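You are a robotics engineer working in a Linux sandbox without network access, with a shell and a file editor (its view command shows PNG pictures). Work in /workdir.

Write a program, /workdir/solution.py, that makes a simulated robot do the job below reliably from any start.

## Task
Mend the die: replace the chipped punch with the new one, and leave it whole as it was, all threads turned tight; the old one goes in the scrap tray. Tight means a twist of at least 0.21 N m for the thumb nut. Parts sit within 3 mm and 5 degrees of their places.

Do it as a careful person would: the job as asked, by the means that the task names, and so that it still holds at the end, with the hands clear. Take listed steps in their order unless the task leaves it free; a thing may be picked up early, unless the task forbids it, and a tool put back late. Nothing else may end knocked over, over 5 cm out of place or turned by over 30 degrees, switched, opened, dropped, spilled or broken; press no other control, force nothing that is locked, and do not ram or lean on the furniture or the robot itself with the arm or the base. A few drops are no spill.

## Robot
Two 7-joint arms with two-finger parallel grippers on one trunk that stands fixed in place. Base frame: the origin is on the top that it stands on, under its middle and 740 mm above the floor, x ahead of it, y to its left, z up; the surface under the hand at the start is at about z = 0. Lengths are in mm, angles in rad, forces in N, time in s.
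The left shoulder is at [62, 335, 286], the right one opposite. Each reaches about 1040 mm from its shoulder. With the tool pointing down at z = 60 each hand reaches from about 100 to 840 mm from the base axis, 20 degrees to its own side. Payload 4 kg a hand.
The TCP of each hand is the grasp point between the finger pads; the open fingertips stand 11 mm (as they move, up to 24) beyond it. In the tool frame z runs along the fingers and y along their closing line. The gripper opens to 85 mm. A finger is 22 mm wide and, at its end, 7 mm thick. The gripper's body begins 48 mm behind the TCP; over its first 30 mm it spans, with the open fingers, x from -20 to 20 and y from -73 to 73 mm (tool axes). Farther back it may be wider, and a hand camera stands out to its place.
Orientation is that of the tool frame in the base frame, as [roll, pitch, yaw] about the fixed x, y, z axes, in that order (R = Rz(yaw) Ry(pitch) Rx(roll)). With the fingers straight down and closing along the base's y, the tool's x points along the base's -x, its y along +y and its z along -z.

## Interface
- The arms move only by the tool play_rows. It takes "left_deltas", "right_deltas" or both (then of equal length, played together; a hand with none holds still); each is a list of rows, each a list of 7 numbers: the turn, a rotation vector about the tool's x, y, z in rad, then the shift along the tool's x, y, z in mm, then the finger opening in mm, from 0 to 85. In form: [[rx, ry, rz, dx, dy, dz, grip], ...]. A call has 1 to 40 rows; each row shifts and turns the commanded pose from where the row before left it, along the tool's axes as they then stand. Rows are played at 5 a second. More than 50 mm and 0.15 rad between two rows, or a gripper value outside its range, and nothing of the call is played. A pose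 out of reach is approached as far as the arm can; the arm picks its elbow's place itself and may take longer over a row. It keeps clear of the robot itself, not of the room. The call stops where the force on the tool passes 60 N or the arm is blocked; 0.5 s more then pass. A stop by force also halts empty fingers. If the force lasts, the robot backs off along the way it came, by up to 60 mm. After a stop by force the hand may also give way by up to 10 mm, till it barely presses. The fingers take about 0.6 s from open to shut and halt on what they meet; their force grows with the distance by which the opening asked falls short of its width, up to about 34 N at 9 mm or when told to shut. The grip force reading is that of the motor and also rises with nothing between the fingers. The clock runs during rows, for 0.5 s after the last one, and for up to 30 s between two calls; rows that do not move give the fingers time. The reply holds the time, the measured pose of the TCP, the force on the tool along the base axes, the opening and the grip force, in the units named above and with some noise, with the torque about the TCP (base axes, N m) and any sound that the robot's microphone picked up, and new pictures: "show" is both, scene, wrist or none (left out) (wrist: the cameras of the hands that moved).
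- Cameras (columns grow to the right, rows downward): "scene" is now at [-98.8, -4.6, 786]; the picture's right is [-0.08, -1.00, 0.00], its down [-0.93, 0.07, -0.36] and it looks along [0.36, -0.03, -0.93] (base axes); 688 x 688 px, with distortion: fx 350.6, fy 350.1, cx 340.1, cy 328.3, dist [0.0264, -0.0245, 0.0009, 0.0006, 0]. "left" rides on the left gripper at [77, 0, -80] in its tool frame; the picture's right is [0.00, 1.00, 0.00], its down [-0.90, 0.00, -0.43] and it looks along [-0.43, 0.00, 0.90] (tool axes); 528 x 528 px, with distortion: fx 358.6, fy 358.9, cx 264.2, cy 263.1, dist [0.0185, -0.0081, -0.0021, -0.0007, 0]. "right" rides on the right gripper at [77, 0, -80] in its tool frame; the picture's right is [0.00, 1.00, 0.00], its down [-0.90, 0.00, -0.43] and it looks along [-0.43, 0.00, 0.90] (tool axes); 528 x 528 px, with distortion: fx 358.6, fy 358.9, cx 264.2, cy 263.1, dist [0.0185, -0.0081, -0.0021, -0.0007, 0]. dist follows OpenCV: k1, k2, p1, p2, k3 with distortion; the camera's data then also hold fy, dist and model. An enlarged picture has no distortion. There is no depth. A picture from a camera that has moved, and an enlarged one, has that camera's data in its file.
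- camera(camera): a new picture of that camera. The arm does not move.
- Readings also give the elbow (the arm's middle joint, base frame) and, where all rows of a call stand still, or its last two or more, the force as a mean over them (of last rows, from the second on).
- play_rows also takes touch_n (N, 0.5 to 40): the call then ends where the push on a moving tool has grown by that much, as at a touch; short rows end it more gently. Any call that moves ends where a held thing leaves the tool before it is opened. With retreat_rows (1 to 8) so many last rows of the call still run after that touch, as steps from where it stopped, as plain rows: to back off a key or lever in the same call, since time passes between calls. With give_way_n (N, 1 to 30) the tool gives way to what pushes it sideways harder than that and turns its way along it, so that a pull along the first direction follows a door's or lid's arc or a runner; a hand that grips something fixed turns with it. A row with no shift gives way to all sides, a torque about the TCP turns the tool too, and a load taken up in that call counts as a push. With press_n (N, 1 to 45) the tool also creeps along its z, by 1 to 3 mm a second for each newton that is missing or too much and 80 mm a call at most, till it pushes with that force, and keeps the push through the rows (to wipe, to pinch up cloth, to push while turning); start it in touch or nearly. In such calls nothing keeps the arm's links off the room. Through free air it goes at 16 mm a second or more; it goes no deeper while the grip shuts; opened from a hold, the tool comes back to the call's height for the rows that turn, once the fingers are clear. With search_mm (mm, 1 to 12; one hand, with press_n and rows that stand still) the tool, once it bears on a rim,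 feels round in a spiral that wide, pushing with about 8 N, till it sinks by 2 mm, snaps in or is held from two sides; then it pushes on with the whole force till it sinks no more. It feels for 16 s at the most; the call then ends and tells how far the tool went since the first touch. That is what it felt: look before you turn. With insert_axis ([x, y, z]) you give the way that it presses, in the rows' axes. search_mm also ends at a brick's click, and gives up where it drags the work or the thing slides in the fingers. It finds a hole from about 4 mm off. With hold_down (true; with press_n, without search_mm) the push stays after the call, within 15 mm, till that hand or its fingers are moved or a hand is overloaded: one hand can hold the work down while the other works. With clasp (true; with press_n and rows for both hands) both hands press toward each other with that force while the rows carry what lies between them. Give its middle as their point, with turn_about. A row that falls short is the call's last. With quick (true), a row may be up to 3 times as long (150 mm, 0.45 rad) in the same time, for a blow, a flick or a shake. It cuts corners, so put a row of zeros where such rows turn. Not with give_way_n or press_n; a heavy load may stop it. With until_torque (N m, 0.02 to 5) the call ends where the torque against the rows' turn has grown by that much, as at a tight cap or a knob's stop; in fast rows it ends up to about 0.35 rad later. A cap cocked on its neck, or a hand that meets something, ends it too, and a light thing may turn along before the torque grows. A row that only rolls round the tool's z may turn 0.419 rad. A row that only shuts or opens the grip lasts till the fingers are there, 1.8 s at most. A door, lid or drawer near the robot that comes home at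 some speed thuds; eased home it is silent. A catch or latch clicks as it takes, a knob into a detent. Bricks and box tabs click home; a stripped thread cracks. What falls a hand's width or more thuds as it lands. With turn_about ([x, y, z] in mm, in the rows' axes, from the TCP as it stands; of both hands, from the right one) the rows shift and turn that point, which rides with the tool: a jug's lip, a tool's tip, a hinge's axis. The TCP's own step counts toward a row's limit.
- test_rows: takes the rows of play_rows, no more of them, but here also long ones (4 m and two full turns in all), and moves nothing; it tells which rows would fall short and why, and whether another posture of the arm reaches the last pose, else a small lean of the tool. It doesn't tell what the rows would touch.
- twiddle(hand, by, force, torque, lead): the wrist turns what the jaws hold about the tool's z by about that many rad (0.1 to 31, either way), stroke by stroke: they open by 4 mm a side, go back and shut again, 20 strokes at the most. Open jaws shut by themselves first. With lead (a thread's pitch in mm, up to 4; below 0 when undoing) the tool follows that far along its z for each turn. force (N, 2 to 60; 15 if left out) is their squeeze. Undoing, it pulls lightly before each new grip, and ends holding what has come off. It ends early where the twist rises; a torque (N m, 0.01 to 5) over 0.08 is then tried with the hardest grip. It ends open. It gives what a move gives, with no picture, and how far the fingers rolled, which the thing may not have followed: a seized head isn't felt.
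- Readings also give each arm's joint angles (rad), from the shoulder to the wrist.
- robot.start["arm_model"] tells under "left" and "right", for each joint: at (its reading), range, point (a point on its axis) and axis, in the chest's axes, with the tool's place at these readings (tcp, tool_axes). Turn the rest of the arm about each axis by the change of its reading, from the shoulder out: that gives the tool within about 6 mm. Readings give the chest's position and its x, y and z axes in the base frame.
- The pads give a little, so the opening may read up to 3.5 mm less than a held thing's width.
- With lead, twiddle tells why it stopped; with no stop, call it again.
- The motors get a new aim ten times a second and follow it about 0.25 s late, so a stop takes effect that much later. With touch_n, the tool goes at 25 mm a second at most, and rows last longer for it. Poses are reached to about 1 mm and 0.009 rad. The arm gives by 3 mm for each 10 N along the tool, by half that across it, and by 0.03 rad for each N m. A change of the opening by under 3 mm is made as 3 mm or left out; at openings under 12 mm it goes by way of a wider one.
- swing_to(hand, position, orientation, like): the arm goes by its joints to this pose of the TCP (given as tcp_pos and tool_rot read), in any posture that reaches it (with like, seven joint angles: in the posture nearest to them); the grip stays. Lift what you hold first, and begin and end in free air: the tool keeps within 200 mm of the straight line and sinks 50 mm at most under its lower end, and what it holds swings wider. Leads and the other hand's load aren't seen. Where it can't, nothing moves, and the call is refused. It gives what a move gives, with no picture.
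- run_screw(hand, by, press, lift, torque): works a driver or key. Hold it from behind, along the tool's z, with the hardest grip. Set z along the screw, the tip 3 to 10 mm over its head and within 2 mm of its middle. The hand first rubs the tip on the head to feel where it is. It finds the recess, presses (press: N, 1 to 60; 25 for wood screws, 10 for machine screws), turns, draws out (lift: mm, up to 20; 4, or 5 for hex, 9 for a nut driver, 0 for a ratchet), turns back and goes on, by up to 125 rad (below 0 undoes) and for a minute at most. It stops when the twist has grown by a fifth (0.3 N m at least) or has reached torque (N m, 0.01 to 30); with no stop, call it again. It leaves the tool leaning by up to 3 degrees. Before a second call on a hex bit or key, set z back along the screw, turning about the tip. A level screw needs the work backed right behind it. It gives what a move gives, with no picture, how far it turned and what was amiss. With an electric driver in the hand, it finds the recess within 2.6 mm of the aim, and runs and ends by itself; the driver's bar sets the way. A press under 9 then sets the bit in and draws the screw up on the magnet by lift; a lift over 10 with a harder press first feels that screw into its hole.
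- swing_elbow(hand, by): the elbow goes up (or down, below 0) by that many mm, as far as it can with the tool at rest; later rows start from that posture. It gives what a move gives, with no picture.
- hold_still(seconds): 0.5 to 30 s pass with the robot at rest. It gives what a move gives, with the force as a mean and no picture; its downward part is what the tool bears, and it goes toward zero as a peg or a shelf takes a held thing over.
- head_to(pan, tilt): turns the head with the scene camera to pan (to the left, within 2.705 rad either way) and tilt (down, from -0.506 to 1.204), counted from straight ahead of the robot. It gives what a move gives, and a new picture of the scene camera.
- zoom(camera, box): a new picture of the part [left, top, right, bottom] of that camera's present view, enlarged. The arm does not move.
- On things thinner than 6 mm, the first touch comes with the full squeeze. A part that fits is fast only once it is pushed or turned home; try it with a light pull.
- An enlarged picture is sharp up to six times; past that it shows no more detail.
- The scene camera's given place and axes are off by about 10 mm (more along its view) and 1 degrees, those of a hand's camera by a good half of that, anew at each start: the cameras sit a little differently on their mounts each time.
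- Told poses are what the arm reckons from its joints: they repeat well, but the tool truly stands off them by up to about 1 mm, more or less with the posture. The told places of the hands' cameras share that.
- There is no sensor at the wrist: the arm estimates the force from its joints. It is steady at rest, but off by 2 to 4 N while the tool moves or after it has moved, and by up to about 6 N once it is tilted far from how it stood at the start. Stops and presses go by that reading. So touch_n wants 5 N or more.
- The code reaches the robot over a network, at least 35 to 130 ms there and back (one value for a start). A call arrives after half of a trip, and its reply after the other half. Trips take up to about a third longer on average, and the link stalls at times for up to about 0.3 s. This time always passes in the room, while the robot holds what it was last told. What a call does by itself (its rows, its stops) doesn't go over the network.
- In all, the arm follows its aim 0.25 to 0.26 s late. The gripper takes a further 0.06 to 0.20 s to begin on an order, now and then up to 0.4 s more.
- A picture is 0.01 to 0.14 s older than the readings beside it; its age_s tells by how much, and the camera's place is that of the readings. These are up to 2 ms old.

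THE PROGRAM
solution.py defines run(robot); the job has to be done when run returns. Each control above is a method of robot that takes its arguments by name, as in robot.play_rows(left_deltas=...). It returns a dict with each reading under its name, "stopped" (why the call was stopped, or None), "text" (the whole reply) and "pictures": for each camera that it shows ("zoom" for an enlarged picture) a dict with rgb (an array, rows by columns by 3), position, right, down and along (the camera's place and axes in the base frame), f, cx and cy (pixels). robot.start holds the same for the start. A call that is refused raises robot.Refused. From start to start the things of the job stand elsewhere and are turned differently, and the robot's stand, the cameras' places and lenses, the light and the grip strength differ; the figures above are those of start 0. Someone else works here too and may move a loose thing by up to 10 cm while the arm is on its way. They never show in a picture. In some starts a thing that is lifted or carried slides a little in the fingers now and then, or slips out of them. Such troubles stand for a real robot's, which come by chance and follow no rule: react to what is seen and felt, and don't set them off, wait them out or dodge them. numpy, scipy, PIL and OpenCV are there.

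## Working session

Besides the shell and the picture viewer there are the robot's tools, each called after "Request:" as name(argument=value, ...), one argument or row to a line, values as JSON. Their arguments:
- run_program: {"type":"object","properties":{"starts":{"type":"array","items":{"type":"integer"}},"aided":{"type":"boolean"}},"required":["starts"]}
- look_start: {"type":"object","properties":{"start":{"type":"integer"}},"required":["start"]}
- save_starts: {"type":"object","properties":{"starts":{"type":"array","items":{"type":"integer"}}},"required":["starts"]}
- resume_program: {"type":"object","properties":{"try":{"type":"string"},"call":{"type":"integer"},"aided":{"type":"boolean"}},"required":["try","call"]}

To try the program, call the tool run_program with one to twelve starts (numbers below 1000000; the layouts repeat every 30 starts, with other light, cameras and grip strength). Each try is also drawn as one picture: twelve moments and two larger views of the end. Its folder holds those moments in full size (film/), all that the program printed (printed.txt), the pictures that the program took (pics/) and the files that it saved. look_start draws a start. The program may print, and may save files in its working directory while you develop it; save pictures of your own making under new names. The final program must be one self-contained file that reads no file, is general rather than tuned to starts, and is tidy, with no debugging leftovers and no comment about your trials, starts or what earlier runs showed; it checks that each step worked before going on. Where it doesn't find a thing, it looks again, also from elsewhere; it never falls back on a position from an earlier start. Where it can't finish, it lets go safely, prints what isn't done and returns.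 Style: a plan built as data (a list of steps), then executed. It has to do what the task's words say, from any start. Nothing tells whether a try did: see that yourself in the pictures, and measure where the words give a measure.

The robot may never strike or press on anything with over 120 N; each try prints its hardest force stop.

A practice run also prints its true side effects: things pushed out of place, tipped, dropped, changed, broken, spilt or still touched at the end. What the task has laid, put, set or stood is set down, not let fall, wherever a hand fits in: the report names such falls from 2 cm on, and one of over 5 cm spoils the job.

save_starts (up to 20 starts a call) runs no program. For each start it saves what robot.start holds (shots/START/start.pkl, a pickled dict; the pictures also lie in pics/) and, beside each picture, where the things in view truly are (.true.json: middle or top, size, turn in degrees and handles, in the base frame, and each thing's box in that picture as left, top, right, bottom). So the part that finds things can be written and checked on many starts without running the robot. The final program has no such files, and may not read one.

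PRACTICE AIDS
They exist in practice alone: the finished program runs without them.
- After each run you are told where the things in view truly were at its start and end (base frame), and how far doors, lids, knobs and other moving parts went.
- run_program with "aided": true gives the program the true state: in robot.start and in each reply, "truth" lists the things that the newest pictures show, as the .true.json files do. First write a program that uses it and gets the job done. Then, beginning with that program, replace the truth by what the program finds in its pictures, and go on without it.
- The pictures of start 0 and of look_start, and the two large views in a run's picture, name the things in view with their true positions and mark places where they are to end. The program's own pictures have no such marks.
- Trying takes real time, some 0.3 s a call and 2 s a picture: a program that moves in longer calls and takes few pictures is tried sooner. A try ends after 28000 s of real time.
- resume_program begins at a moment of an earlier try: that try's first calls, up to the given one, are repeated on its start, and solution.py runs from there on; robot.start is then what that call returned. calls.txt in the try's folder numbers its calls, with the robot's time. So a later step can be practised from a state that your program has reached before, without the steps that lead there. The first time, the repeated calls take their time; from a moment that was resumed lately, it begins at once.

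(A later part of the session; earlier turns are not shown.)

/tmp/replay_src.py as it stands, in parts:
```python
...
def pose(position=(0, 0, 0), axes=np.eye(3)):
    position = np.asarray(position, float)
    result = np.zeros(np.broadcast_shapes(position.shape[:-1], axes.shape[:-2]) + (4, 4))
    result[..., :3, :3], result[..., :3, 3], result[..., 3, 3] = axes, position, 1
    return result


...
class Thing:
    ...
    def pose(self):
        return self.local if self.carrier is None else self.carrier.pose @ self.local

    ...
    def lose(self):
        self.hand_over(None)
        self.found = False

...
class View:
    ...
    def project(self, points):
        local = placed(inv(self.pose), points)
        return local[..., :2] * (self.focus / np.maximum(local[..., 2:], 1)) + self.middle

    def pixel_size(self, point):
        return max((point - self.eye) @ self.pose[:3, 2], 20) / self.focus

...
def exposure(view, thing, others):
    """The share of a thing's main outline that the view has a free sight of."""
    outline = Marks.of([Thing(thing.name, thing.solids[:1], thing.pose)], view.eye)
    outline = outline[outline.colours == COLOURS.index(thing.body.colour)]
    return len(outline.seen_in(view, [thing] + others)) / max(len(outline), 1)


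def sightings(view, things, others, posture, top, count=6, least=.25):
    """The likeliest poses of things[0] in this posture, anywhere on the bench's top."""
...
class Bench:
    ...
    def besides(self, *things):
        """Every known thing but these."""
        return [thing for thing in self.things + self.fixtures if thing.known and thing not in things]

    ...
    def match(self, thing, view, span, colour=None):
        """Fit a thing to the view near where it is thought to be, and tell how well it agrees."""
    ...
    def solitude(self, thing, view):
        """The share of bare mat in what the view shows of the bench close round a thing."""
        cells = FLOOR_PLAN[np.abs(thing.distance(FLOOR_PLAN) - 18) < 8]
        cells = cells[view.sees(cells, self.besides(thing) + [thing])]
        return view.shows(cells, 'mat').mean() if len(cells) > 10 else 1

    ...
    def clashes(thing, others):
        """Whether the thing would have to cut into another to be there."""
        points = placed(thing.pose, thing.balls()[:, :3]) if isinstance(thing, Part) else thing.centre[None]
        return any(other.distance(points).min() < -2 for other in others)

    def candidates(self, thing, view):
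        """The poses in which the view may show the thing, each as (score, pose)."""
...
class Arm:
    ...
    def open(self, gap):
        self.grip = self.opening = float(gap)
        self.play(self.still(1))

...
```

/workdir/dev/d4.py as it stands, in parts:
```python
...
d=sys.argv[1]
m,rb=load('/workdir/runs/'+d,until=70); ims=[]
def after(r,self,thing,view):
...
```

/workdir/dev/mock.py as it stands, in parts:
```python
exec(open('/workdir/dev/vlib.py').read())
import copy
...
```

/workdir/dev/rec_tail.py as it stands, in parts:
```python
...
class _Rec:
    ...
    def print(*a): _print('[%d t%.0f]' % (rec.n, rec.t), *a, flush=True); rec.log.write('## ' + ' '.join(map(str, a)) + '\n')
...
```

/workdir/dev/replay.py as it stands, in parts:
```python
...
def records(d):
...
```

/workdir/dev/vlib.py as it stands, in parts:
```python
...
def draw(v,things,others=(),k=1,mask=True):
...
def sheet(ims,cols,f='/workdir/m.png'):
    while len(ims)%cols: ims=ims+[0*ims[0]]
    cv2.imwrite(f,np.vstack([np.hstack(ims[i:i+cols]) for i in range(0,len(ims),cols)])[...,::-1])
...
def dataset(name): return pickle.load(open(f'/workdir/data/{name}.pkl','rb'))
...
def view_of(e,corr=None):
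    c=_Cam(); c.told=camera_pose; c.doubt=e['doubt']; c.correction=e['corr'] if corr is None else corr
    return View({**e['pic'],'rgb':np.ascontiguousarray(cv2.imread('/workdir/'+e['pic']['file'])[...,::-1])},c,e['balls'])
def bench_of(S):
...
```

View /workdir/m.png

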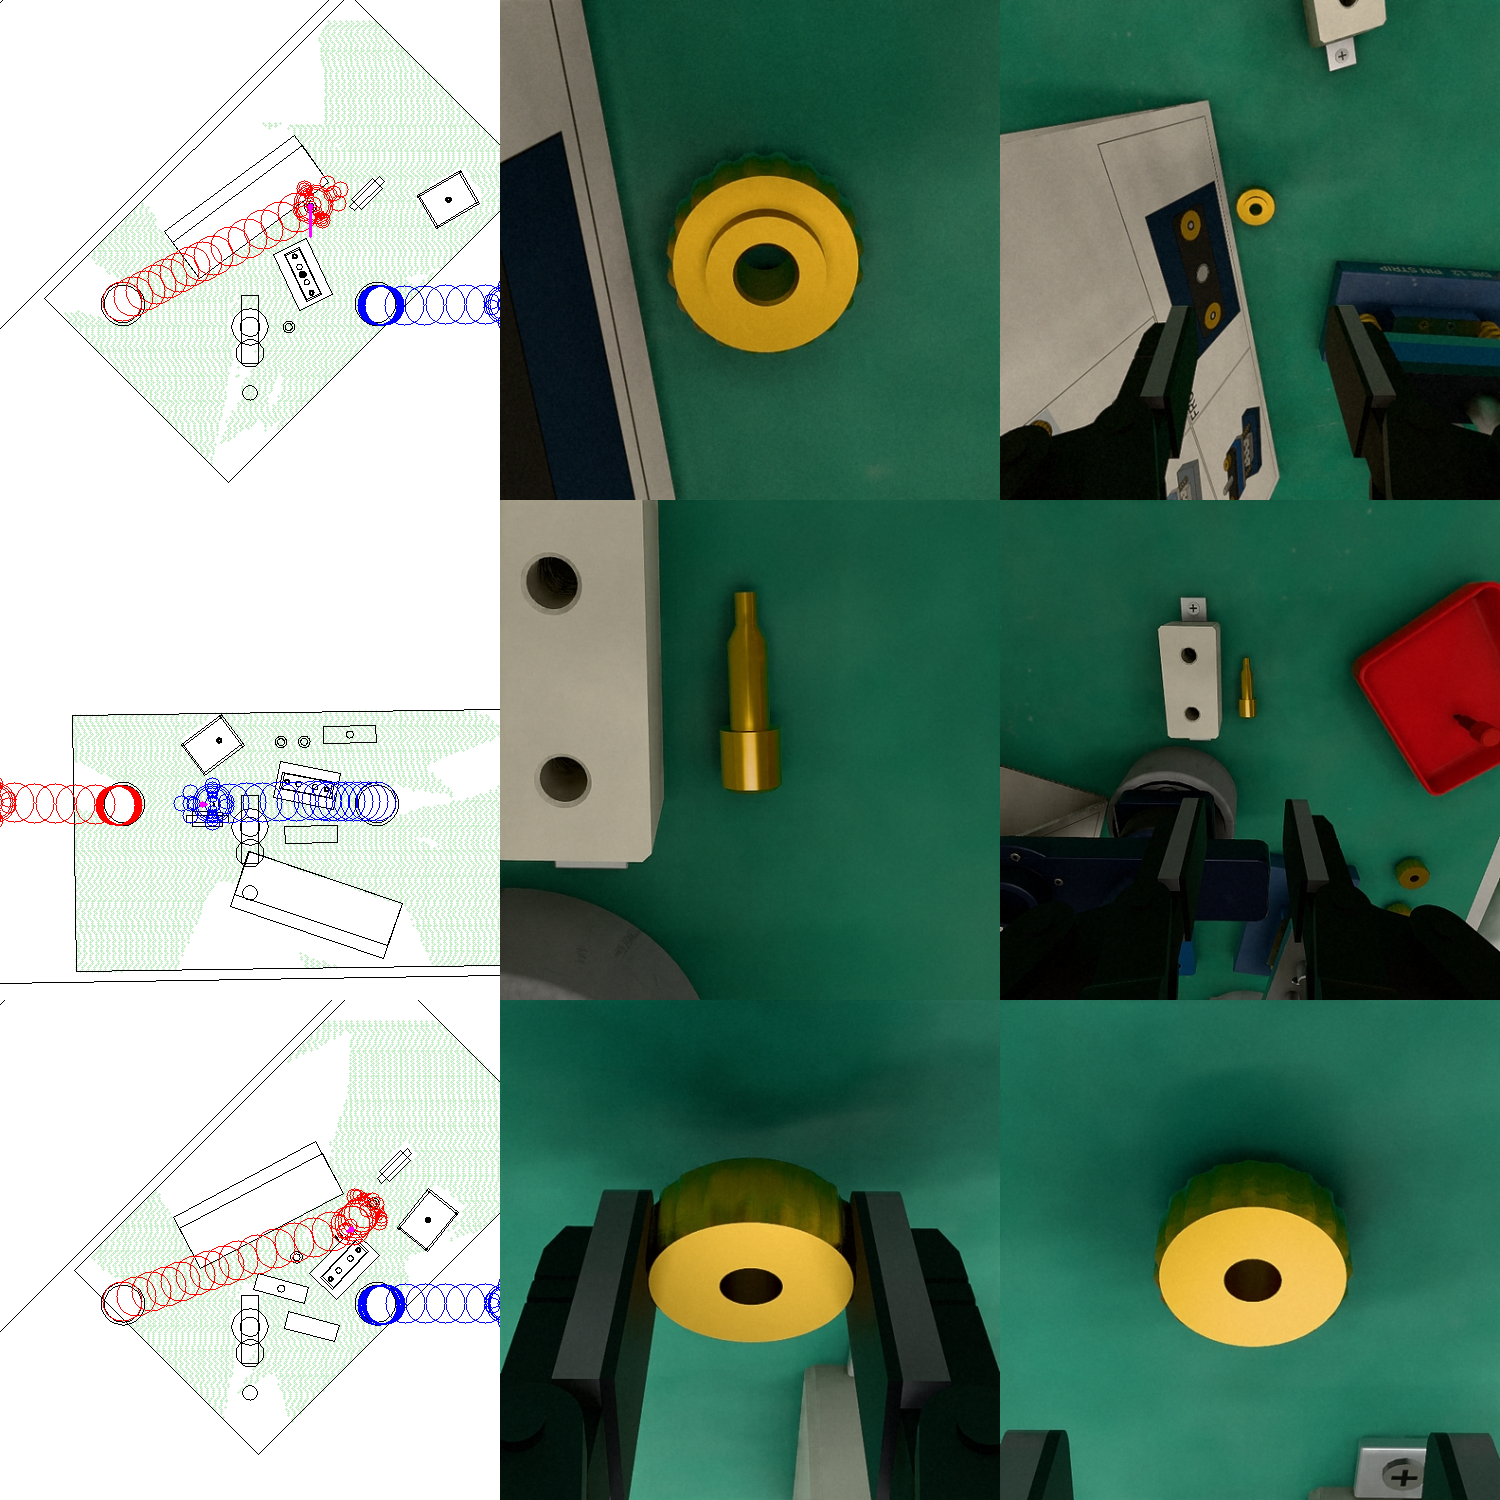

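```bash
cd /workdir && cat dev/slips.py | cut -c1-200; grep -l "held thing left\|has slipped" runs/0{16,17,18,19,20,21,22,23,25}_*/printed.txt | wc -l; ls -d runs/0{16,17,18,19,20,21,22,23,25}_* | wc -l; for f in $(grep -l "held thing left\|has slipped" runs/0{16,17,18,19,20,21,22,23,25}_*/printed.txt); do echo "$f: $(grep -B1 -m1 'held thing left\|has slipped' $f | head -1 | cut -c1-60) | n=$(grep -c 'held thing left\|has slipped' $f) | $(tail -1 $f | cut -c1-40)"; done
```

```text
exec(open('/workdir/dev/replay.py').read())
for d in sys.argv[1:]:
    if 'left the tool' not in open(d+'/printed.txt').read() and 'slipped' not in open(d+'/printed.txt').read(): continue
    R=records(d); steps=[(int(a),b) for a,b in re.findall(r'\[(\d+) t\d+\] (\S.*)',open(d+'/printed.txt').read())]
    for n,(nm,k,r) in enumerate(R):
        if isinstance(r,dict) and r.get('stopped') and 'left the tool' in r['stopped']:
            h=k.get('hand') or next(x[:-7] for x in k if x.endswith('_deltas')); p=next(x[2] for x in R[n-1::-1] if isinstance(x[2],dict) and h+'_tcp_pos' in x[2])
            print(d[5:],n,[b for a,b in steps if a<n][-1][:28],'|',nm[:5],len(k.get(h+'_deltas',[])),r['stopped'][8:16],'z %.0f>%.0f'%(p[h+'_tcp_pos'][2],r[h+'_tcp_pos'][2]),'gap',p[h+'_finger_gap'],'
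16
87
runs/016_start48/printed.txt: [556 t974]   the die is not where it was | n=1 | [1496 t2510] The die is mended.
runs/017_start40/printed.txt: [212 t403]   the left arm was stopped: stopped in row 3 (lef | n=1 | [529 t988] Not done: screw the first nut
runs/018_start81/printed.txt: [54 t92] unscrew the first nut | n=1 | [824 t1401] The die is mended.
runs/019_start101/printed.txt: [243 t467] lift off the shank plate | n=1 | [1148 t1902] Not done: put back the back
runs/019_start134/printed.txt: [55 t98] unscrew the first nut | n=3 | [1189 t1759] The die is mended.
runs/019_start97/printed.txt: [329 t564] lift off the shank plate | n=1 | [1001 t1556] The die is mended.
runs/020_start127/printed.txt: [551 t837] put back the shank plate | n=1 | [1057 t1561] The die is mended.
runs/020_start141/printed.txt: [443 t770] put back the shank plate | n=1 | [794 t1379] The die is mended.
runs/023_start196/printed.txt: [305 t547] put the chipped punch in the scrap tray | n=1 | [407 t815] Not done: put the chipped pun
runs/023_start197/printed.txt: [331 t556] put the chipped punch in the scrap tray | n=3 | [636 t1018] Not done: screw the first nu
runs/023_start203/printed.txt: [565 t870] screw the first nut on tight | n=1 | [962 t1462] The die is mended.
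runs/025_start230/printed.txt: [475 t821] screw the first nut on tight | n=1 | [535 t895] Not done: screw the first nut
runs/025_start232/printed.txt: [936 t1298] screw the second nut on tight | n=1 | [1113 t1596] The die is mended.
runs/025_start233/printed.txt: [431 t659] put in the new punch | n=1 | [548 t852] Not done: put in the new punc
runs/025_start236/printed.txt: [354 t554] lift off the shank plate | n=2 | [605 t909] Not done: put in the new punc
runs/025_start237/printed.txt: [457 t739] put in the new punch | n=1 | [1137 t1777] The die is mended.
```

```bash
cd /workdir && sed -n '/^5\(0[5-9]\|[1-3][0-9]\) /p' runs/025_start236/log.txt | cut -c1-170; echo; sed -n '/^\(47[2-9]\|4[89][0-9]\) /p' runs/025_start237/log.txt | cut -c1-150
```

```text
505 t764.1 R1649 play_rows [play<feel<lift<draw] l [348.0, -350.2, 74.5] rot [3.14, -0.27, -0.79] F [-0.2, -0.7, -1.5] tz -0.16 gap 14.1 gf 39.4  
506 t764.1 R1650 zoom [view<check_hold<put<carry] left [107, 200, 416, 509]  
507 t766.1 R1652 play_rows [play<follow<move<travel] l [347.5, -350.7, 169.4] rot [3.14, -0.27, -0.79] F [-1.5, -1.5, -0.8] tz 0.09 gap 14.1 gf 39.8  
508 t767.9 R1653 swing_to [swing<travel<get_over<put] l [297.0, -245.5, 291.0] rot [3.12, -0.16, -0.77] F [-0.1, -0.5, 5.0] tz -0.09 gap 0.0 gf 32.0 stopped (left hand): 
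509 t769.8 R1654 play_rows [play<open<recover] l [297.6, -246.8, 297.8] rot [3.12, -0.18, -0.77] F [0.4, -0.5, -1.0] tz 0.17 gap 26.8 gf 0.0  
510 t771.5 R1655 swing_to [swing<travel<travel<look_at] l [302.5, -254.8, 204.9] rot [-3.14, 0.0, -1.05] F [-1.2, -1.1, -2.1] tz -0.3 gap 26.8 gf 0.0  
511 t771.5 R1656 test_rows [accepts<travel<travel<look_at] every row is in reach  
512 t771.5 R1656 zoom [view<sweep<searches<find] left [0, 0, 528, 528]  
513 t774.6 R1659 swing_to [swing<travel<travel<look_at] l [249.7, -251.4, 216.8] rot [-3.14, -0.0, -1.31] F [-0.7, -0.4, -0.1] tz -0.04 gap 26.8 gf 0.0  
514 t774.6 R1659 test_rows [accepts<travel<travel<look_at] every row is in reach  
515 t774.6 R1660 zoom [view<locate<inspect<verify] left [187, 151, 338, 302]  
516 t774.6 R1660 zoom [view<inspect<verify<find] left [0, 0, 528, 528]  
517 t776.5 R1662 play_rows [play<open<hover<take] l [250.1, -251.4, 216.5] rot [3.14, -0.0, -1.3] F [-0.7, -0.3, -0.2] tz -0.05 gap 26.8 gf 0.1  
518 t779.7 R1663 swing_to [swing<travel<get_over<hover] l [239.6, -242.0, 200.5] rot [-3.14, 0.0, -2.09] F [0.2, 1.0, -1.9] tz -0.07 gap 26.8 gf 0.0  
519 t779.7 R1664 test_rows [accepts<travel<get_over<hover] every row is in reach  
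520 t779.7 R1664 zoom [view<locate<hover<take] left [182, 138, 345, 301]  
521 t785.3 R1667 play_rows [play<approach<straddle<take] l [230.9, -239.7, 84.0] rot [-3.14, 0.0, -2.1] F [0.8, -1.5, -1.4] tz 0.01 gap 26.8 gf 0.0  
522 t785.3 R1668 zoom [view<locate<straddle<take] left [123, 170, 401, 448]  
523 t786.5 R1668 play_rows [play<follow<move<align] l [225.0, -248.0, 84.7] rot [3.14, -0.0, -2.1] F [0.6, 0.4, -1.7] tz 0.06 gap 26.8 gf 0.1  
524 t787.4 R1669 play_rows [play<follow<move<align] l [224.9, -248.0, 83.4] rot [-3.14, 0.0, -2.09] F [0.0, 0.1, -0.5] tz -0.02 gap 26.8 gf 0.1  
525 t790.0 R1670 play_rows [play<feel<straddle<take] l [225.0, -247.6, 55.9] rot [-3.14, 0.0, -2.09] F [0.8, 0.0, -0.1] tz -0.15 gap 26.8 gf 0.1  
526 t791.2 R1671 play_rows [play<shut<take<carry] l [225.0, -247.5, 55.8] rot [-3.14, 0.0, -2.09] F [0.8, 0.0, -0.2] tz -0.16 gap 0.0 gf 31.7  
527 t792.2 R1672 play_rows [play<shut<take<carry] l [225.0, -247.5, 55.8] rot [-3.14, 0.0, -2.09] F [0.8, 0.0, -0.2] tz -0.14 gap 0.0 gf 32.4  
528 t793.3 R1673 play_rows [play<open<recover] l [225.0, -247.5, 55.8] rot [-3.14, 0.0, -2.09] F [0.8, 0.0, -0.1] tz -0.17 gap 26.8 gf 0.1  
529 t798.7 R1676 play_rows [play<feel<recover] l [224.6, -247.6, 175.2] rot [-3.14, 0.0, -2.09] F [-1.7, 0.2, -2.7] tz 0.1 gap 26.8 gf 0.0  
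530 t800.0 R1677 play_rows [play<open<hover<take] l [224.6, -247.5, 175.0] rot [-3.14, 0.0, -2.09] F [-1.8, 0.2, -2.6] tz 0.09 gap 26.8 gf 0.0  
531 t801.6 R1678 swing_to [swing<travel<get_over<hover] l [224.4, -248.1, 201.1] rot [-3.14, 0.0, -2.35] F [-1.0, -0.6, -1.8] tz -0.11 gap 26.8 gf 0.1  
532 t801.6 R1678 test_rows [accepts<travel<get_over<hover] every row is in reach  
533 t801.6 R1679 zoom [view<locate<hover<take] left [182, 139, 344, 301]  
534 t801.6 R1679 zoom [view<locate<hover<take] left [0, 0, 528, 528]  
535 t804.3 R1682 play_rows [play<follow<move<travel] l [224.9, -247.7, 209.8] rot [-3.14, 0.0, -2.35] F [-0.3, -0.3, -1.1] tz -0.11 gap 26.8 gf 0.0  
536 t806.6 R1683 swing_to [swing<travel<travel<rest] l [338.6, -18.4, 337.7] rot [-3.14, 0.0, -1.44] F [-0.7, 0.4, -1.6] tz -0.01 gap 26.8 gf 0.2  
537 t808.8 R1684 swing_to [swing<travel<travel<rest] l [289.4, 203.7, 385.8] rot [-3.14, -0.0, -0.52] F [-0.9, -0.6, -1.5] tz 0.07 gap 26.8 gf 0.1  
538 t808.8 R1684 test_rows [accepts<travel<travel<rest] every row is in reach  
539 t808.8 R1685 zoom [view<survey<start_afresh] scene [0, 0, 688, 688]  

472 t761.9 R1623 play_rows [play<feel<lift<draw] r [504.1, -328.1, 74.0] rot [-3.13, 0.26, 0.0] F [0.2, -0.1, -0.1] tz -0.04 gap 14.0 gf 34.7  
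473 t761.9 R1624 zoom [view<check_hold<put<carry] right [101, 164, 407, 470]  
474 t763.8 R1626 play_rows [play<follow<move<travel] r [503.6, -327.8, 169.7] rot [-3.13, 0.26, 0.0] F [1.2, 0.2, 0.0] tz 0.03 gap 14.0 gf 34.8  
475 t765.3 R1627 swing_to [swing<travel<get_over<put] r [427.8, -258.3, 193.0] rot [-3.14, 0.26, 0.03] F [-0.1, 0.2, 1.8] tz 0.02 gap 0.0 gf 27.8 stop
476 t766.3 R1628 play_rows [play<open<recover] r [428.7, -259.0, 192.2] rot [-3.14, 0.26, 0.03] F [-0.4, 0.0, 1.5] tz 0.04 gap 26.9 gf 0.1  
477 t768.0 R1629 swing_to [swing<travel<travel<look_at] r [433.1, -256.5, 204.5] rot [3.14, 0.0, 0.26] F [-0.2, 0.2, 0.2] tz -0.1 gap 26.9 gf 0.1  
478 t768.0 R1629 test_rows [accepts<travel<travel<look_at] every row is in reach  
479 t768.0 R1629 zoom [view<sweep<searches<find] right [0, 0, 528, 528]  
480 t770.9 R1633 swing_to [swing<travel<travel<look_at] r [434.0, -236.6, 216.8] rot [3.14, 0.0, 0.26] F [0.6, -0.1, 0.7] tz -0.11 gap 26.9 gf 0.2  
481 t770.9 R1633 test_rows [accepts<travel<travel<look_at] every row is in reach  
482 t770.9 R1634 zoom [view<locate<inspect<verify] right [184, 141, 333, 290]  
483 t770.9 R1634 zoom [view<inspect<verify<find] right [0, 0, 528, 528]  
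484 t774.8 R1637 swing_to [swing<travel<travel<rest] r [413.5, -463.4, 273.2] rot [3.14, 0.0, -0.35] F [0.6, 0.9, 1.2] tz -0.07 gap 26.9 gf 0.0  
485 t777.1 R1638 swing_to [swing<travel<travel<rest] r [265.0, -626.9, 329.4] rot [-3.14, -0.0, -0.96] F [0.4, -0.1, 1.7] tz -0.07 gap 26.9 gf 0.0  
486 t779.3 R1640 swing_to [swing<travel<travel<rest] r [60.6, -665.6, 386.3] rot [3.14, -0.0, -1.57] F [1.6, -0.5, 1.3] tz -0.03 gap 26.9 gf 0.1  
487 t779.3 R1640 test_rows [accepts<travel<travel<rest] every row is in reach  
488 t780.6 R1640 play_rows [play<open<hover<take] l [289.2, 203.9, 385.2] rot [-3.14, 0.0, -0.52] F [-1.0, 0.6, 1.0] tz -0.13 gap 26.9 gf 0.1  
489 t783.1 R1642 swing_to [swing<travel<get_over<hover] l [422.6, -10.7, 353.4] rot [-3.14, 0.0, -0.78] F [-0.4, -0.3, 1.1] tz 0.01 gap 26.9 gf 0.1  
490 t785.5 R1643 swing_to [swing<travel<get_over<hover] l [423.9, -237.1, 201.6] rot [-3.14, 0.0, -1.05] F [-0.5, 0.4, 2.4] tz 0.1 gap 26.9 gf 0.0  
491 t785.5 R1643 test_rows [accepts<travel<get_over<hover] every row is in reach  
492 t785.5 R1644 zoom [view<locate<hover<take] left [182, 131, 350, 299]  
493 t785.5 R1645 zoom [view<locate<hover<take] left [0, 0, 528, 528]  
494 t792.7 R1649 play_rows [play<approach<straddle<take] l [419.6, -247.3, 82.6] rot [-3.14, 0.0, -1.05] F [0.7, -0.3, 0.6] tz 0.2 gap 26.9 gf 0.1  
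495 t792.7 R1650 zoom [view<locate<straddle<take] left [116, 162, 414, 460]  
496 t792.7 R1651 zoom [view<locate<straddle<take] left [0, 0, 528, 528]  
497 t798.5 R1654 play_rows [play<feel<recover] l [420.2, -247.6, 175.7] rot [-3.14, -0.0, -1.05] F [-0.7, -0.4, 0.1] tz -0.07 gap 26.9 gf 0.0  
498 t801.0 R1657 swing_to [swing<travel<travel<look_at] l [406.1, -189.0, 184.7] rot [-3.14, 0.0, -1.04] F [-0.1, -0.1, 1.2] tz -0.02 gap 26.9 gf 0.1 
499 t801.0 R1657 test_rows [accepts<travel<travel<look_at] every row is in reach  
```

```bash
cd /workdir && cat > dev/pics.py <<'EOF'
"""pics.py RUN:n,n,n ... -> m.png"""
exec(open('/workdir/dev/replay.py').read())
ims=[]
for a in sys.argv[1:]:
    d,ns=a.split(':'); R=records('/workdir/runs/'+d)
    for n in map(int,ns.split(',')):
        im=cv2.resize(cv2.imread(R[n][2]['pictures']['zoom']['file']),(300,300),interpolation=cv2.INTER_AREA); ims.append(cv2.putText(im,'%s %d'%(d[-3:],n),(4,16),0,.6,(255,255,255),1))
while len(ims)%5: ims.append(0*ims[0])
cv2.imwrite('/workdir/m.png',np.vstack([np.hstack(ims[i:i+5]) for i in range(0,len(ims),5)]))
EOF
python dev/pics.py 025_start236:512,515,520,522,534 025_start237:479,482,492,495,496; sed -n '/^\(5[3-9][0-9]\|6[0-5][0-9]\) /p' runs/025_start237/log.txt | grep -v "test_rows\|align\|travel<" | cut -c1-140
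```

```text
530 t845.8 R1695 zoom [view<check_hold<lower<put] left [43, 82, 488, 527]  
535 t852.6 R1700 play_rows [play<feel<lower<put] l [0.3, -160.9, 42.2] rot [-3.14, 0.0, -2.37] F [-0.6, -0.2, -1.5] tz 0.09 gap 20.0 gf 35.0
536 t853.6 R1701 play_rows [play<open<put<shift] l [0.2, -161.1, 42.4] rot [-3.14, 0.0, -2.37] F [-0.7, -0.3, 0.9] tz 0.03 gap 31.3 gf 0.1  
537 t855.4 R1702 play_rows [play<follow<move<put] l [0.4, -161.1, 87.1] rot [-3.14, 0.0, -2.37] F [-0.5, 0.1, 1.0] tz -0.16 gap 31.3 gf 0.1 
538 t855.4 R1703 zoom [view<locate<put<shift] left [92, 94, 445, 447]  
539 t859.8 R1705 play_rows [play<feel<recover<start_afresh] l [0.2, -161.1, 175.1] rot [-3.14, 0.0, -2.37] F [-1.2, 0.2, 1.9] tz -0.19 gap 3
543 t864.6 R1708 zoom [view<survey<start_afresh] scene [0, 0, 688, 688]  
547 t874.5 R1715 zoom [view<sweep<searches<find] left [0, 0, 528, 528]  
550 t877.3 R1719 zoom [view<locate<inspect<verify] left [188, 144, 344, 300]  
551 t877.3 R1719 zoom [view<inspect<verify<find] left [0, 0, 528, 528]  
552 t879.7 R1721 play_rows [play<open<hover<take] l [414.2, -220.6, 216.9] rot [-3.14, 0.0, 1.57] F [-0.4, -0.3, 1.4] tz -0.03 gap 27.1 gf 0
556 t886.2 R1725 zoom [view<locate<hover<take] left [186, 190, 345, 349]  
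557 t886.2 R1726 zoom [view<locate<hover<take] left [0, 0, 528, 528]  
558 t891.2 R1731 play_rows [play<follow<move<travel] l [410.8, -228.4, 209.8] rot [3.14, -0.26, -0.26] F [0.3, 0.0, 1.1] tz -0.21 gap 27.1 g
562 t896.3 R1735 play_rows [play<open<hover<take] r [60.3, -665.2, 385.3] rot [3.14, -0.0, -1.57] F [1.9, -0.7, 1.7] tz -0.06 gap 26.9 gf 0.
567 t903.3 R1739 zoom [view<locate<hover<take] right [178, 130, 339, 291]  
568 t908.8 R1742 play_rows [play<approach<straddle<take] r [411.9, -239.6, 53.7] rot [-3.14, -0.01, -0.76] F [0.6, 0.6, 2.9] tz -0.04 gap 26
569 t908.8 R1743 zoom [view<locate<straddle<take] right [119, 152, 391, 424]  
571 t912.6 R1745 play_rows [play<feel<straddle<take] r [412.2, -239.6, 25.8] rot [3.14, 0.0, -0.75] F [0.9, -0.7, 1.4] tz 0.09 gap 26.9 gf 0
572 t913.8 R1746 play_rows [play<shut<take<shift] r [412.3, -239.6, 26.1] rot [3.14, 0.0, -0.75] F [0.9, -0.6, 1.7] tz 0.09 gap 13.6 gf 34.9
573 t914.8 R1746 play_rows [play<shut<take<shift] r [412.3, -239.6, 26.1] rot [3.14, 0.0, -0.75] F [1.0, -0.7, 1.6] tz 0.09 gap 13.6 gf 34.6
574 t916.8 R1748 play_rows [play<feel<lift<draw] r [412.2, -239.4, 32.6] rot [-3.14, 0.0, -0.75] F [0.8, 0.5, 0.9] tz -0.1 gap 13.6 gf 34.8 
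575 t918.2 R1750 play_rows [play<feel<lift<draw] r [411.7, -239.6, 42.7] rot [-3.14, 0.0, -0.75] F [1.7, -0.4, -0.4] tz -0.17 gap 13.6 gf 35
576 t918.2 R1750 zoom [view<check_hold<put<shift] right [103, 174, 410, 481]  
577 t920.4 R1752 play_rows [play<follow<move<travel] r [411.7, -239.4, 170.2] rot [3.14, 0.0, -0.75] F [1.0, -0.5, 0.2] tz -0.21 gap 13.6 gf
580 t922.8 R1755 zoom [view<look_below<put<shift] right [0, 0, 528, 528]  
581 t922.8 R1757 zoom [view<check_hold<lower<put] right [104, 175, 410, 481]  
582 t929.6 R1762 play_rows [play<approach<lower<put] r [289.2, -89.0, 40.7] rot [-3.14, -0.03, -0.78] F [0.0, -1.0, 2.2] tz 0.09 gap 13.6 gf
583 t929.6 R1762 zoom [view<check_hold<lower<put] right [103, 169, 409, 475]  
586 t934.0 R1766 play_rows [play<feel<lower<put] r [289.5, -88.4, 30.8] rot [3.14, -0.04, -0.78] F [0.2, -1.4, 0.7] tz 0.02 gap 13.6 gf 34.9
587 t935.0 R1767 play_rows [play<open<put<shift] r [289.4, -88.4, 30.7] rot [3.14, -0.04, -0.78] F [0.2, -1.3, 1.1] tz 0.02 gap 26.9 gf 0.0 
588 t936.8 R1768 play_rows [play<follow<move<put] r [289.2, -89.0, 75.6] rot [3.14, -0.04, -0.78] F [0.6, -1.0, 0.9] tz -0.15 gap 26.9 gf 0.
589 t936.8 R1768 zoom [view<locate<put<shift] right [137, 150, 376, 389]  
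590 t938.2 R1769 play_rows [play<open<hover<take] r [289.1, -89.1, 75.4] rot [3.14, -0.04, -0.78] F [0.6, -0.9, 0.9] tz -0.14 gap 26.9 gf 0.
591 t939.9 R1770 play_rows [play<follow<move<travel] r [288.5, -88.7, 170.3] rot [3.14, -0.04, -0.78] F [1.8, -1.2, 0.0] tz -0.19 gap 26.9 g
594 t943.2 R1773 zoom [view<locate<hover<take] right [181, 288, 336, 443]  
595 t948.9 R1775 play_rows [play<approach<straddle<take] r [283.4, -82.9, 54.5] rot [-3.14, -0.79, -0.78] F [0.1, -1.4, 2.1] tz 0.32 gap 26.
596 t948.9 R1776 zoom [view<locate<straddle<take] right [125, 218, 388, 481]  
598 t952.7 R1778 play_rows [play<feel<straddle<take] r [281.6, -83.1, 27.4] rot [3.14, -0.79, -0.77] F [-0.9, -0.6, 2.5] tz 0.2 gap 26.9 gf 
599 t953.9 R1779 play_rows [play<shut<take<carry] r [281.6, -83.0, 27.3] rot [3.14, -0.79, -0.77] F [-0.9, -0.6, 2.4] tz 0.18 gap 13.6 gf 34
600 t954.9 R1780 play_rows [play<shut<take<carry] r [281.5, -83.0, 27.3] rot [3.14, -0.79, -0.77] F [-0.9, -0.6, 2.5] tz 0.18 gap 13.6 gf 35
601 t956.7 R1782 play_rows [play<feel<lift<draw] r [281.8, -83.1, 33.2] rot [3.14, -0.79, -0.77] F [-0.3, -0.7, 0.7] tz 0.07 gap 13.6 gf 35.
602 t958.1 R1783 play_rows [play<feel<lift<draw] r [281.8, -82.7, 43.1] rot [3.14, -0.79, -0.77] F [0.6, -0.1, 0.5] tz -0.06 gap 13.6 gf 34.
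603 t958.1 R1784 zoom [view<check_hold<put<carry] right [105, 191, 401, 487]  
604 t964.4 R1790 play_rows [play<feel<recover] r [282.5, -83.3, 174.8] rot [3.14, -0.79, -0.77] F [-0.6, -1.4, 1.4] tz 0.07 gap 13.6 gf 34.9
605 t964.4 R1793 zoom [view<check_hold<put<bring] right [107, 190, 404, 487]  
606 t964.4 R1794 zoom [view<check_hold<put<set_aside] right [108, 190, 406, 488]  
612 t979.3 R1808 zoom [view<look_below<put<set_aside] right [0, 0, 528, 528]  
613 t979.3 R1810 zoom [view<check_hold<lower<put] right [109, 189, 407, 487]  
614 t986.2 R1815 play_rows [play<approach<lower<put] r [193.0, -106.3, 62.2] rot [3.12, 0.67, 0.77] F [-1.3, 1.7, 1.7] tz 0.26 gap 13.6 gf 3
615 t986.2 R1816 zoom [view<check_hold<lower<put] right [108, 191, 405, 488]  
617 t989.8 R1819 play_rows [play<feel<lower<put] r [192.1, -106.2, 49.7] rot [3.12, 0.67, 0.78] F [0.0, 0.0, 2.7] tz 0.25 gap 13.6 gf 35.0 s
618 t991.0 R1820 play_rows [play<open<put<set_aside] r [192.1, -106.1, 49.7] rot [3.12, 0.67, 0.78] F [0.0, 0.0, 2.2] tz 0.26 gap 26.9 gf 0.
619 t992.8 R1821 play_rows [play<follow<move<put] r [192.6, -105.9, 94.9] rot [3.12, 0.67, 0.78] F [0.0, 1.1, -0.3] tz 0.11 gap 26.9 gf 0.1 
620 t992.8 R1822 zoom [view<locate<put<set_aside] right [121, 98, 391, 368]  
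621 t995.1 R1824 play_rows [play<follow<move<travel] r [192.0, -105.5, 170.2] rot [3.12, 0.66, 0.78] F [0.6, 0.8, 1.0] tz 0.24 gap 26.9 gf 0
627 t1005.4 R1830 play_rows [play<open<hover<take] l [288.6, 204.1, 385.8] rot [-3.14, -0.0, -0.52] F [-0.3, -0.9, 2.6] tz -0.07 gap 27.1 gf
631 t1009.5 R1833 zoom [view<locate<hover<take] left [172, 66, 355, 249]  
632 t1015.3 R1836 play_rows [play<approach<straddle<take] l [180.1, -123.5, 86.4] rot [-3.14, 0.26, -1.57] F [0.1, -1.4, 2.2] tz 0.02 gap 27
633 t1015.3 R1836 zoom [view<locate<straddle<take] left [118, 133, 420, 435]  
638 t1022.1 R1840 play_rows [play<feel<straddle<take] l [178.7, -122.0, 57.6] rot [-3.14, 0.26, -1.57] F [-0.1, -1.3, 1.6] tz 0.01 gap 27.1 
639 t1023.1 R1841 play_rows [play<shut<take<carry] l [178.7, -122.1, 57.7] rot [-3.14, 0.26, -1.57] F [-0.2, -1.3, 1.9] tz 0.01 gap 13.6 gf 
640 t1024.1 R1842 play_rows [play<shut<take<carry] l [178.7, -122.1, 57.7] rot [-3.14, 0.26, -1.57] F [-0.2, -1.3, 1.8] tz 0.01 gap 13.6 gf 
641 t1026.1 R1844 play_rows [play<feel<lift<draw] l [178.9, -121.9, 63.9] rot [-3.14, 0.26, -1.57] F [0.0, -1.2, 1.6] tz -0.04 gap 13.6 gf 3
642 t1027.5 R1845 play_rows [play<feel<lift<draw] l [178.9, -122.4, 74.1] rot [-3.14, 0.26, -1.57] F [0.7, -0.4, 1.6] tz -0.09 gap 13.6 gf 3
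643 t1027.5 R1845 zoom [view<check_hold<put<carry] left [94, 177, 433, 516]  
644 t1029.4 R1847 play_rows [play<follow<move<travel] l [178.7, -122.6, 169.7] rot [-3.14, 0.26, -1.57] F [-0.5, -0.6, 1.3] tz -0.14 gap 13.
647 t1034.4 R1852 zoom [view<locate<look_below<put] left [58, 0, 468, 410]  
648 t1034.4 R1853 zoom [view<check_hold<lower<put] left [95, 178, 436, 519]  
649 t1038.6 R1856 play_rows [play<approach<lower<put] l [186.5, -207.4, 133.2] rot [3.13, 0.28, 0.09] F [-1.5, -1.0, 0.8] tz 0.02 gap 13.6 g
650 t1038.6 R1857 zoom [view<check_hold<lower<put] left [98, 177, 439, 518]  
655 t1047.7 R1867 play_rows [play<feel<lower<put] l [186.6, -207.7, 97.7] rot [3.13, 0.28, 0.09] F [-1.8, 0.8, 1.8] tz -0.09 gap 13.6 gf 34.
656 t1048.7 R1869 play_rows [play<open<put<carry] l [187.0, -207.8, 97.8] rot [3.13, 0.28, 0.09] F [-1.0, -0.2, 1.3] tz -0.13 gap 26.9 gf 0.
657 t1050.5 R1870 play_rows [play<follow<move<put] l [186.7, -208.5, 143.3] rot [3.13, 0.28, 0.09] F [0.1, 0.4, 0.1] tz 0.01 gap 26.9 gf 0.1
658 t1050.5 R1870 zoom [view<locate<put<carry] left [126, 116, 403, 393]  
659 t1052.3 R1872 play_rows [play<open<hover<take] l [186.6, -208.4, 142.8] rot [3.13, 0.28, 0.09] F [0.1, 0.3, 0.0] tz 0.01 gap 57.5 gf 0.0
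```

View /workdir/m.png

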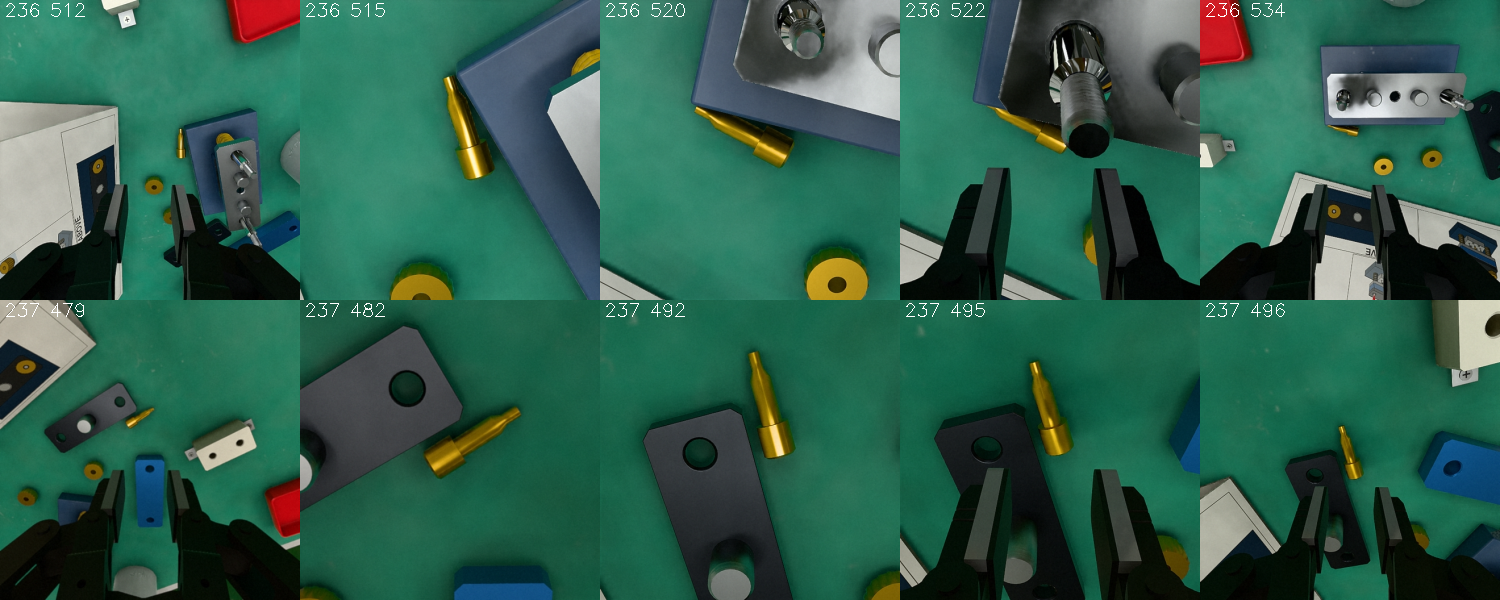

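```bash
cd /workdir && cat dev/harvest.py | cut -c1-200; export OMP_NUM_THREADS=1 OPENBLAS_NUM_THREADS=1; printf '%s\n' 230 232 233 236 237 257 | xargs -P2 -I{} python dev/harvest.py runs/025_start{} 2>&1 | tail
```

```text
"""harvest the views of a run with the beliefs before and after each: data/<run>.pkl"""
exec(open('/workdir/dev/replay.py').read())
def snap(b):
    return dict(things={t.name:dict(pose=t.pose.copy(),known=t.known,doubt=t.doubt,carrier=None if t.carrier is None else t.carrier.name) for t in b.things},
        top=None if b.top is None else(b.top.body.length,b.top.body.width,b.top.pose),walls=[w.pose for w in b.walls],columns=[f.pose[:3,3] for f in b.fixtures[2:4]])
for d in sys.argv[1:]:
    m,rb=load(d); m.print=lambda *a:None; out=[]
    def v(r,shop,cam,*a):
        fn=[]; f=sys._getframe(2); who=f.f_locals.get('thing',f.f_locals.get('part',f.f_locals.get('die')))
        while f and f.f_code.co_name!='perform': fn.append(f.f_code.co_name); f=f.f_back
        p=rb.R[rb.n][2]['pictures']['zoom']
        out.append(dict(n=rb.n,who=who and who.name,cam=cam.name,pic=p,corr=cam.correction.copy(),doubt=cam.doubt,balls=np.vstack([x.balls() for x in shop.arms]),fn='<'.join(fn),before=snap(shop.bench
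    wrap(m.Shop,'view',v)
    c=m.Link.call
    def call(s,*a,**k):
        if out and 'after' not in out[-1]: out[-1]['after']=snap(rb.job.bench)
        return c(s,*a,**k)
    m.Link.call=call
    play(m,rb); out[-1].setdefault('after',snap(rb.job.bench))
    pickle.dump(out,open('/workdir/data/'+os.path.basename(d)+'.pkl','wb')); print(d,len(out))
runs/025_start232 180
runs/025_start230 120
runs/025_start233 111
runs/025_start236 126
runs/025_start257 151
runs/025_start237 202
```

```bash
cd /workdir && cat > dev/t19.py <<'EOF'
"""t19.py RUN:n:part ... : every guess of candidates()"""
exec(open('/workdir/dev/vlib.py').read())
ims=[]
for a in sys.argv[1:]:
    run,n,nm=a.split(':'); e=next(e for e in dataset(run) if e['n']==int(n))
    b=bench_of(e['before']); t=b[nm]; v=view_of(e); t.lose(); o=b.besides(t); print(a,e['fn'][:40])
    for k,post in enumerate(t.postures):
        for g in sightings(v,[t],o,post,b.top):
            t.pose=g; s=b.match(t,v,6+t.breadth/20)
            if s>.3:
                print('  posture',k,t.pose[:3,3],t.pose[:3,2],'match %.2f expo %.2f solit %.2f clash %s'%(s,exposure(v,t,o),b.solitude(t,v),b.clashes(t,o)))
                im=draw(v,[t],o,mask=False); c=t.centre; px=v.project(c[None])[0]; r=int(50/v.pixel_size(c)); ims.append(cv2.putText(cv2.resize(cv2.getRectSubPix(im,(2*r,2*r),tuple(map(float,px))),(250,250)),'%s %d %.2f'%(n,k,s),(4,16),0,.6,(255,255,255),1))
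sheet(ims,6)
EOF
python dev/t19.py "025_start236:512:new punch" "025_start236:515:new punch" "025_start237:479:new punch" "025_start237:482:new punch" "025_start237:547:new punch"
```

```text
025_start236:512:new punch sweep<searches<find<find<bring<put_on
  posture 0 [ 247.94 -240.69   -0.  ] [-0. -0.  1.] match 0.66 expo 1.00 solit 0.94 clash False
  posture 0 [ 256.06 -254.01   -0.  ] [ 0. -0.  1.] match 0.35 expo 1.00 solit 0.98 clash False
  posture 0 [ 251.82 -253.79   -0.  ] [-0.  0.  1.] match 0.34 expo 1.00 solit 0.98 clash False
  posture 0 [ 247.76 -240.7    -0.  ] [-0. -0.  1.] match 0.60 expo 1.00 solit 0.94 clash False
  posture 0 [ 247.94 -240.43   -0.  ] [0. 0. 1.] match 0.67 expo 1.00 solit 0.94 clash False
  posture 1 [ 254.   -260.96    2.5 ] [-0.52  0.85  0.13] match 0.65 expo 0.42 solit 1.00 clash False
  posture 1 [ 256.9 -259.3    2.5] [-0.59  0.8   0.13] match 0.63 expo 0.42 solit 1.00 clash False
  posture 1 [ 253.95 -261.08    2.5 ] [-0.51  0.85  0.13] match 0.65 expo 0.42 solit 1.00 clash False
  posture 1 [ 254.   -260.99    2.5 ] [-0.51  0.85  0.13] match 0.67 expo 0.42 solit 1.00 clash False
025_start236:515:new punch locate<inspect<verify<find<find<bring<pu
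  posture 0 [ 239.56 -240.33   -0.  ] [-0. -0.  1.] match 0.81 expo 1.00 solit 0.79 clash False
  posture 0 [ 247.94 -255.93    0.  ] [ 0. -0.  1.] match 0.39 expo 1.00 solit 0.90 clash False
  posture 0 [ 239.52 -240.25    0.  ] [-0. -0.  1.] match 0.79 expo 1.00 solit 0.79 clash False
  posture 0 [ 247.01 -254.62   -0.  ] [-0.  0.  1.] match 0.42 expo 1.00 solit 0.90 clash False
  posture 0 [ 247.82 -183.42   -0.  ] [0. 0. 1.] match 0.38 expo 0.88 solit 1.00 clash False
  posture 0 [ 240.06 -183.82   -0.  ] [-0. -0.  1.] match 0.36 expo 0.71 solit 1.00 clash False
  posture 1 [ 255.26 -260.31    2.5 ] [-0.55  0.83  0.13] match 0.96 expo 0.42 solit 0.98 clash False
  posture 1 [ 233.37 -220.62    2.5 ] [ 0.4  -0.91  0.13] match 0.49 expo 0.58 solit 0.97 clash False
  posture 1 [ 234.9  -218.44    2.5 ] [ 0.31 -0.94  0.13] match 0.43 expo 0.50 solit 0.96 clash False
  posture 1 [ 255.19 -260.34    2.5 ] [-0.55  0.83  0.13] match 0.98 expo 0.42 solit 0.98 clash False
  posture 1 [ 255.26 -260.32    2.5 ] [-0.55  0.83  0.13] match 0.96 expo 0.42 solit 0.98 clash False
  posture 1 [ 226.9  -225.36    2.5 ] [ 0.68 -0.72  0.13] match 0.55 expo 1.00 solit 0.98 clash False
025_start237:479:new punch sweep<searches<find<find<bring<put_on
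  posture 0 [ 423.2  -240.09   -0.  ] [0. 0. 1.] match 0.55 expo 1.00 solit 0.80 clash False
  posture 0 [ 423.34 -239.87   -0.  ] [-0.  0.  1.] match 0.58 expo 1.00 solit 0.80 clash False
  posture 0 [ 338.28 -197.39   -0.  ] [ 0. -0.  1.] match 0.43 expo 1.00 solit 1.00 clash False
  posture 0 [ 456.23 -108.89    0.  ] [-0. -0.  1.] match 0.53 expo 0.50 solit 1.00 clash True
  posture 0 [ 334.88 -209.53    0.  ] [-0.  0.  1.] match 0.45 expo 1.00 solit 1.00 clash False
  posture 1 [ 438.28 -265.89    2.5 ] [-0.69  0.72  0.13] match 0.59 expo 0.46 solit 1.00 clash False
  posture 1 [ 403.03 -239.58    2.5 ] [ 0.87 -0.48  0.13] match 0.51 expo 1.00 solit 1.00 clash False
  posture 1 [ 438.27 -265.92    2.5 ] [-0.69  0.72  0.13] match 0.57 expo 0.46 solit 1.00 clash False
  posture 1 [ 438.26 -265.9     2.5 ] [-0.69  0.72  0.13] match 0.57 expo 0.46 solit 1.00 clash False
  posture 1 [ 396.77 -236.01    2.5 ] [ 0.87 -0.47  0.13] match 0.49 expo 1.00 solit 1.00 clash False
  posture 1 [ 437.24 -266.75    2.5 ] [-0.54  0.83  0.13] match 0.58 expo 0.42 solit 0.99 clash False
025_start237:482:new punch locate<inspect<verify<find<find<bring<pu
  posture 0 [ 420.66 -238.81    0.  ] [0. 0. 1.] match 0.54 expo 1.00 solit 0.82 clash False
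  posture 0 [ 426.07 -241.45   -0.  ] [-0.  0.  1.] match 0.48 expo 1.00 solit 0.77 clash False
  posture 0 [ 421.8  -237.81   -0.  ] [ 0. -0.  1.] match 0.68 expo 1.00 solit 0.80 clash False
  posture 1 [ 437.89 -265.61    2.5 ] [-0.72  0.69  0.13] match 1.00 expo 0.46 solit 0.97 clash False
  posture 1 [ 401.13 -240.06    2.5 ] [ 0.9  -0.43  0.13] match 0.47 expo 1.00 solit 0.97 clash False
  posture 1 [ 437.89 -265.63    2.5 ] [-0.72  0.69  0.13] match 0.98 expo 0.46 solit 0.98 clash False
  posture 1 [ 437.92 -265.6     2.5 ] [-0.72  0.68  0.13] match 0.97 expo 0.46 solit 0.98 clash False
  posture 1 [ 394.37 -233.65    2.5 ] [ 0.87 -0.47  0.13] match 0.51 expo 1.00 solit 0.97 clash False
025_start237:547:new punch sweep<searches<find<find<bring<put_on
  posture 0 [ 413.39 -231.68   -0.  ] [0. 0. 1.] match 0.66 expo 1.00 solit 0.95 clash False
  posture 0 [ 413.42 -231.68   -0.  ] [0. 0. 1.] match 0.64 expo 1.00 solit 0.95 clash False
  posture 0 [ 330.75 -202.4     0.  ] [-0.  0.  1.] match 0.45 expo 1.00 solit 1.00 clash False
  posture 0 [ 325.7  -191.56    0.  ] [ 0. -0.  1.] match 0.35 expo 1.00 solit 0.98 clash False
  posture 0 [ 330.89 -202.28    0.  ] [-0.  0.  1.] match 0.36 expo 1.00 solit 1.00 clash False
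  posture 1 [ 438.85 -266.65    2.5 ] [-0.72  0.68  0.13] match 0.61 expo 1.00 solit 1.00 clash False
  posture 1 [ 438.72 -266.74    2.5 ] [-0.72  0.69  0.13] match 0.60 expo 1.00 solit 1.00 clash False
  posture 1 [ 438.78 -266.65    2.5 ] [-0.72  0.69  0.13] match 0.60 expo 1.00 solit 1.00 clash False
  posture 1 [ 394.5 -234.     2.5] [ 0.89 -0.43  0.13] match 0.50 expo 0.46 solit 0.99 clash False
  posture 1 [ 438.83 -266.58    2.5 ] [-0.72  0.68  0.13] match 0.61 expo 1.00 solit 1.00 clash False
```

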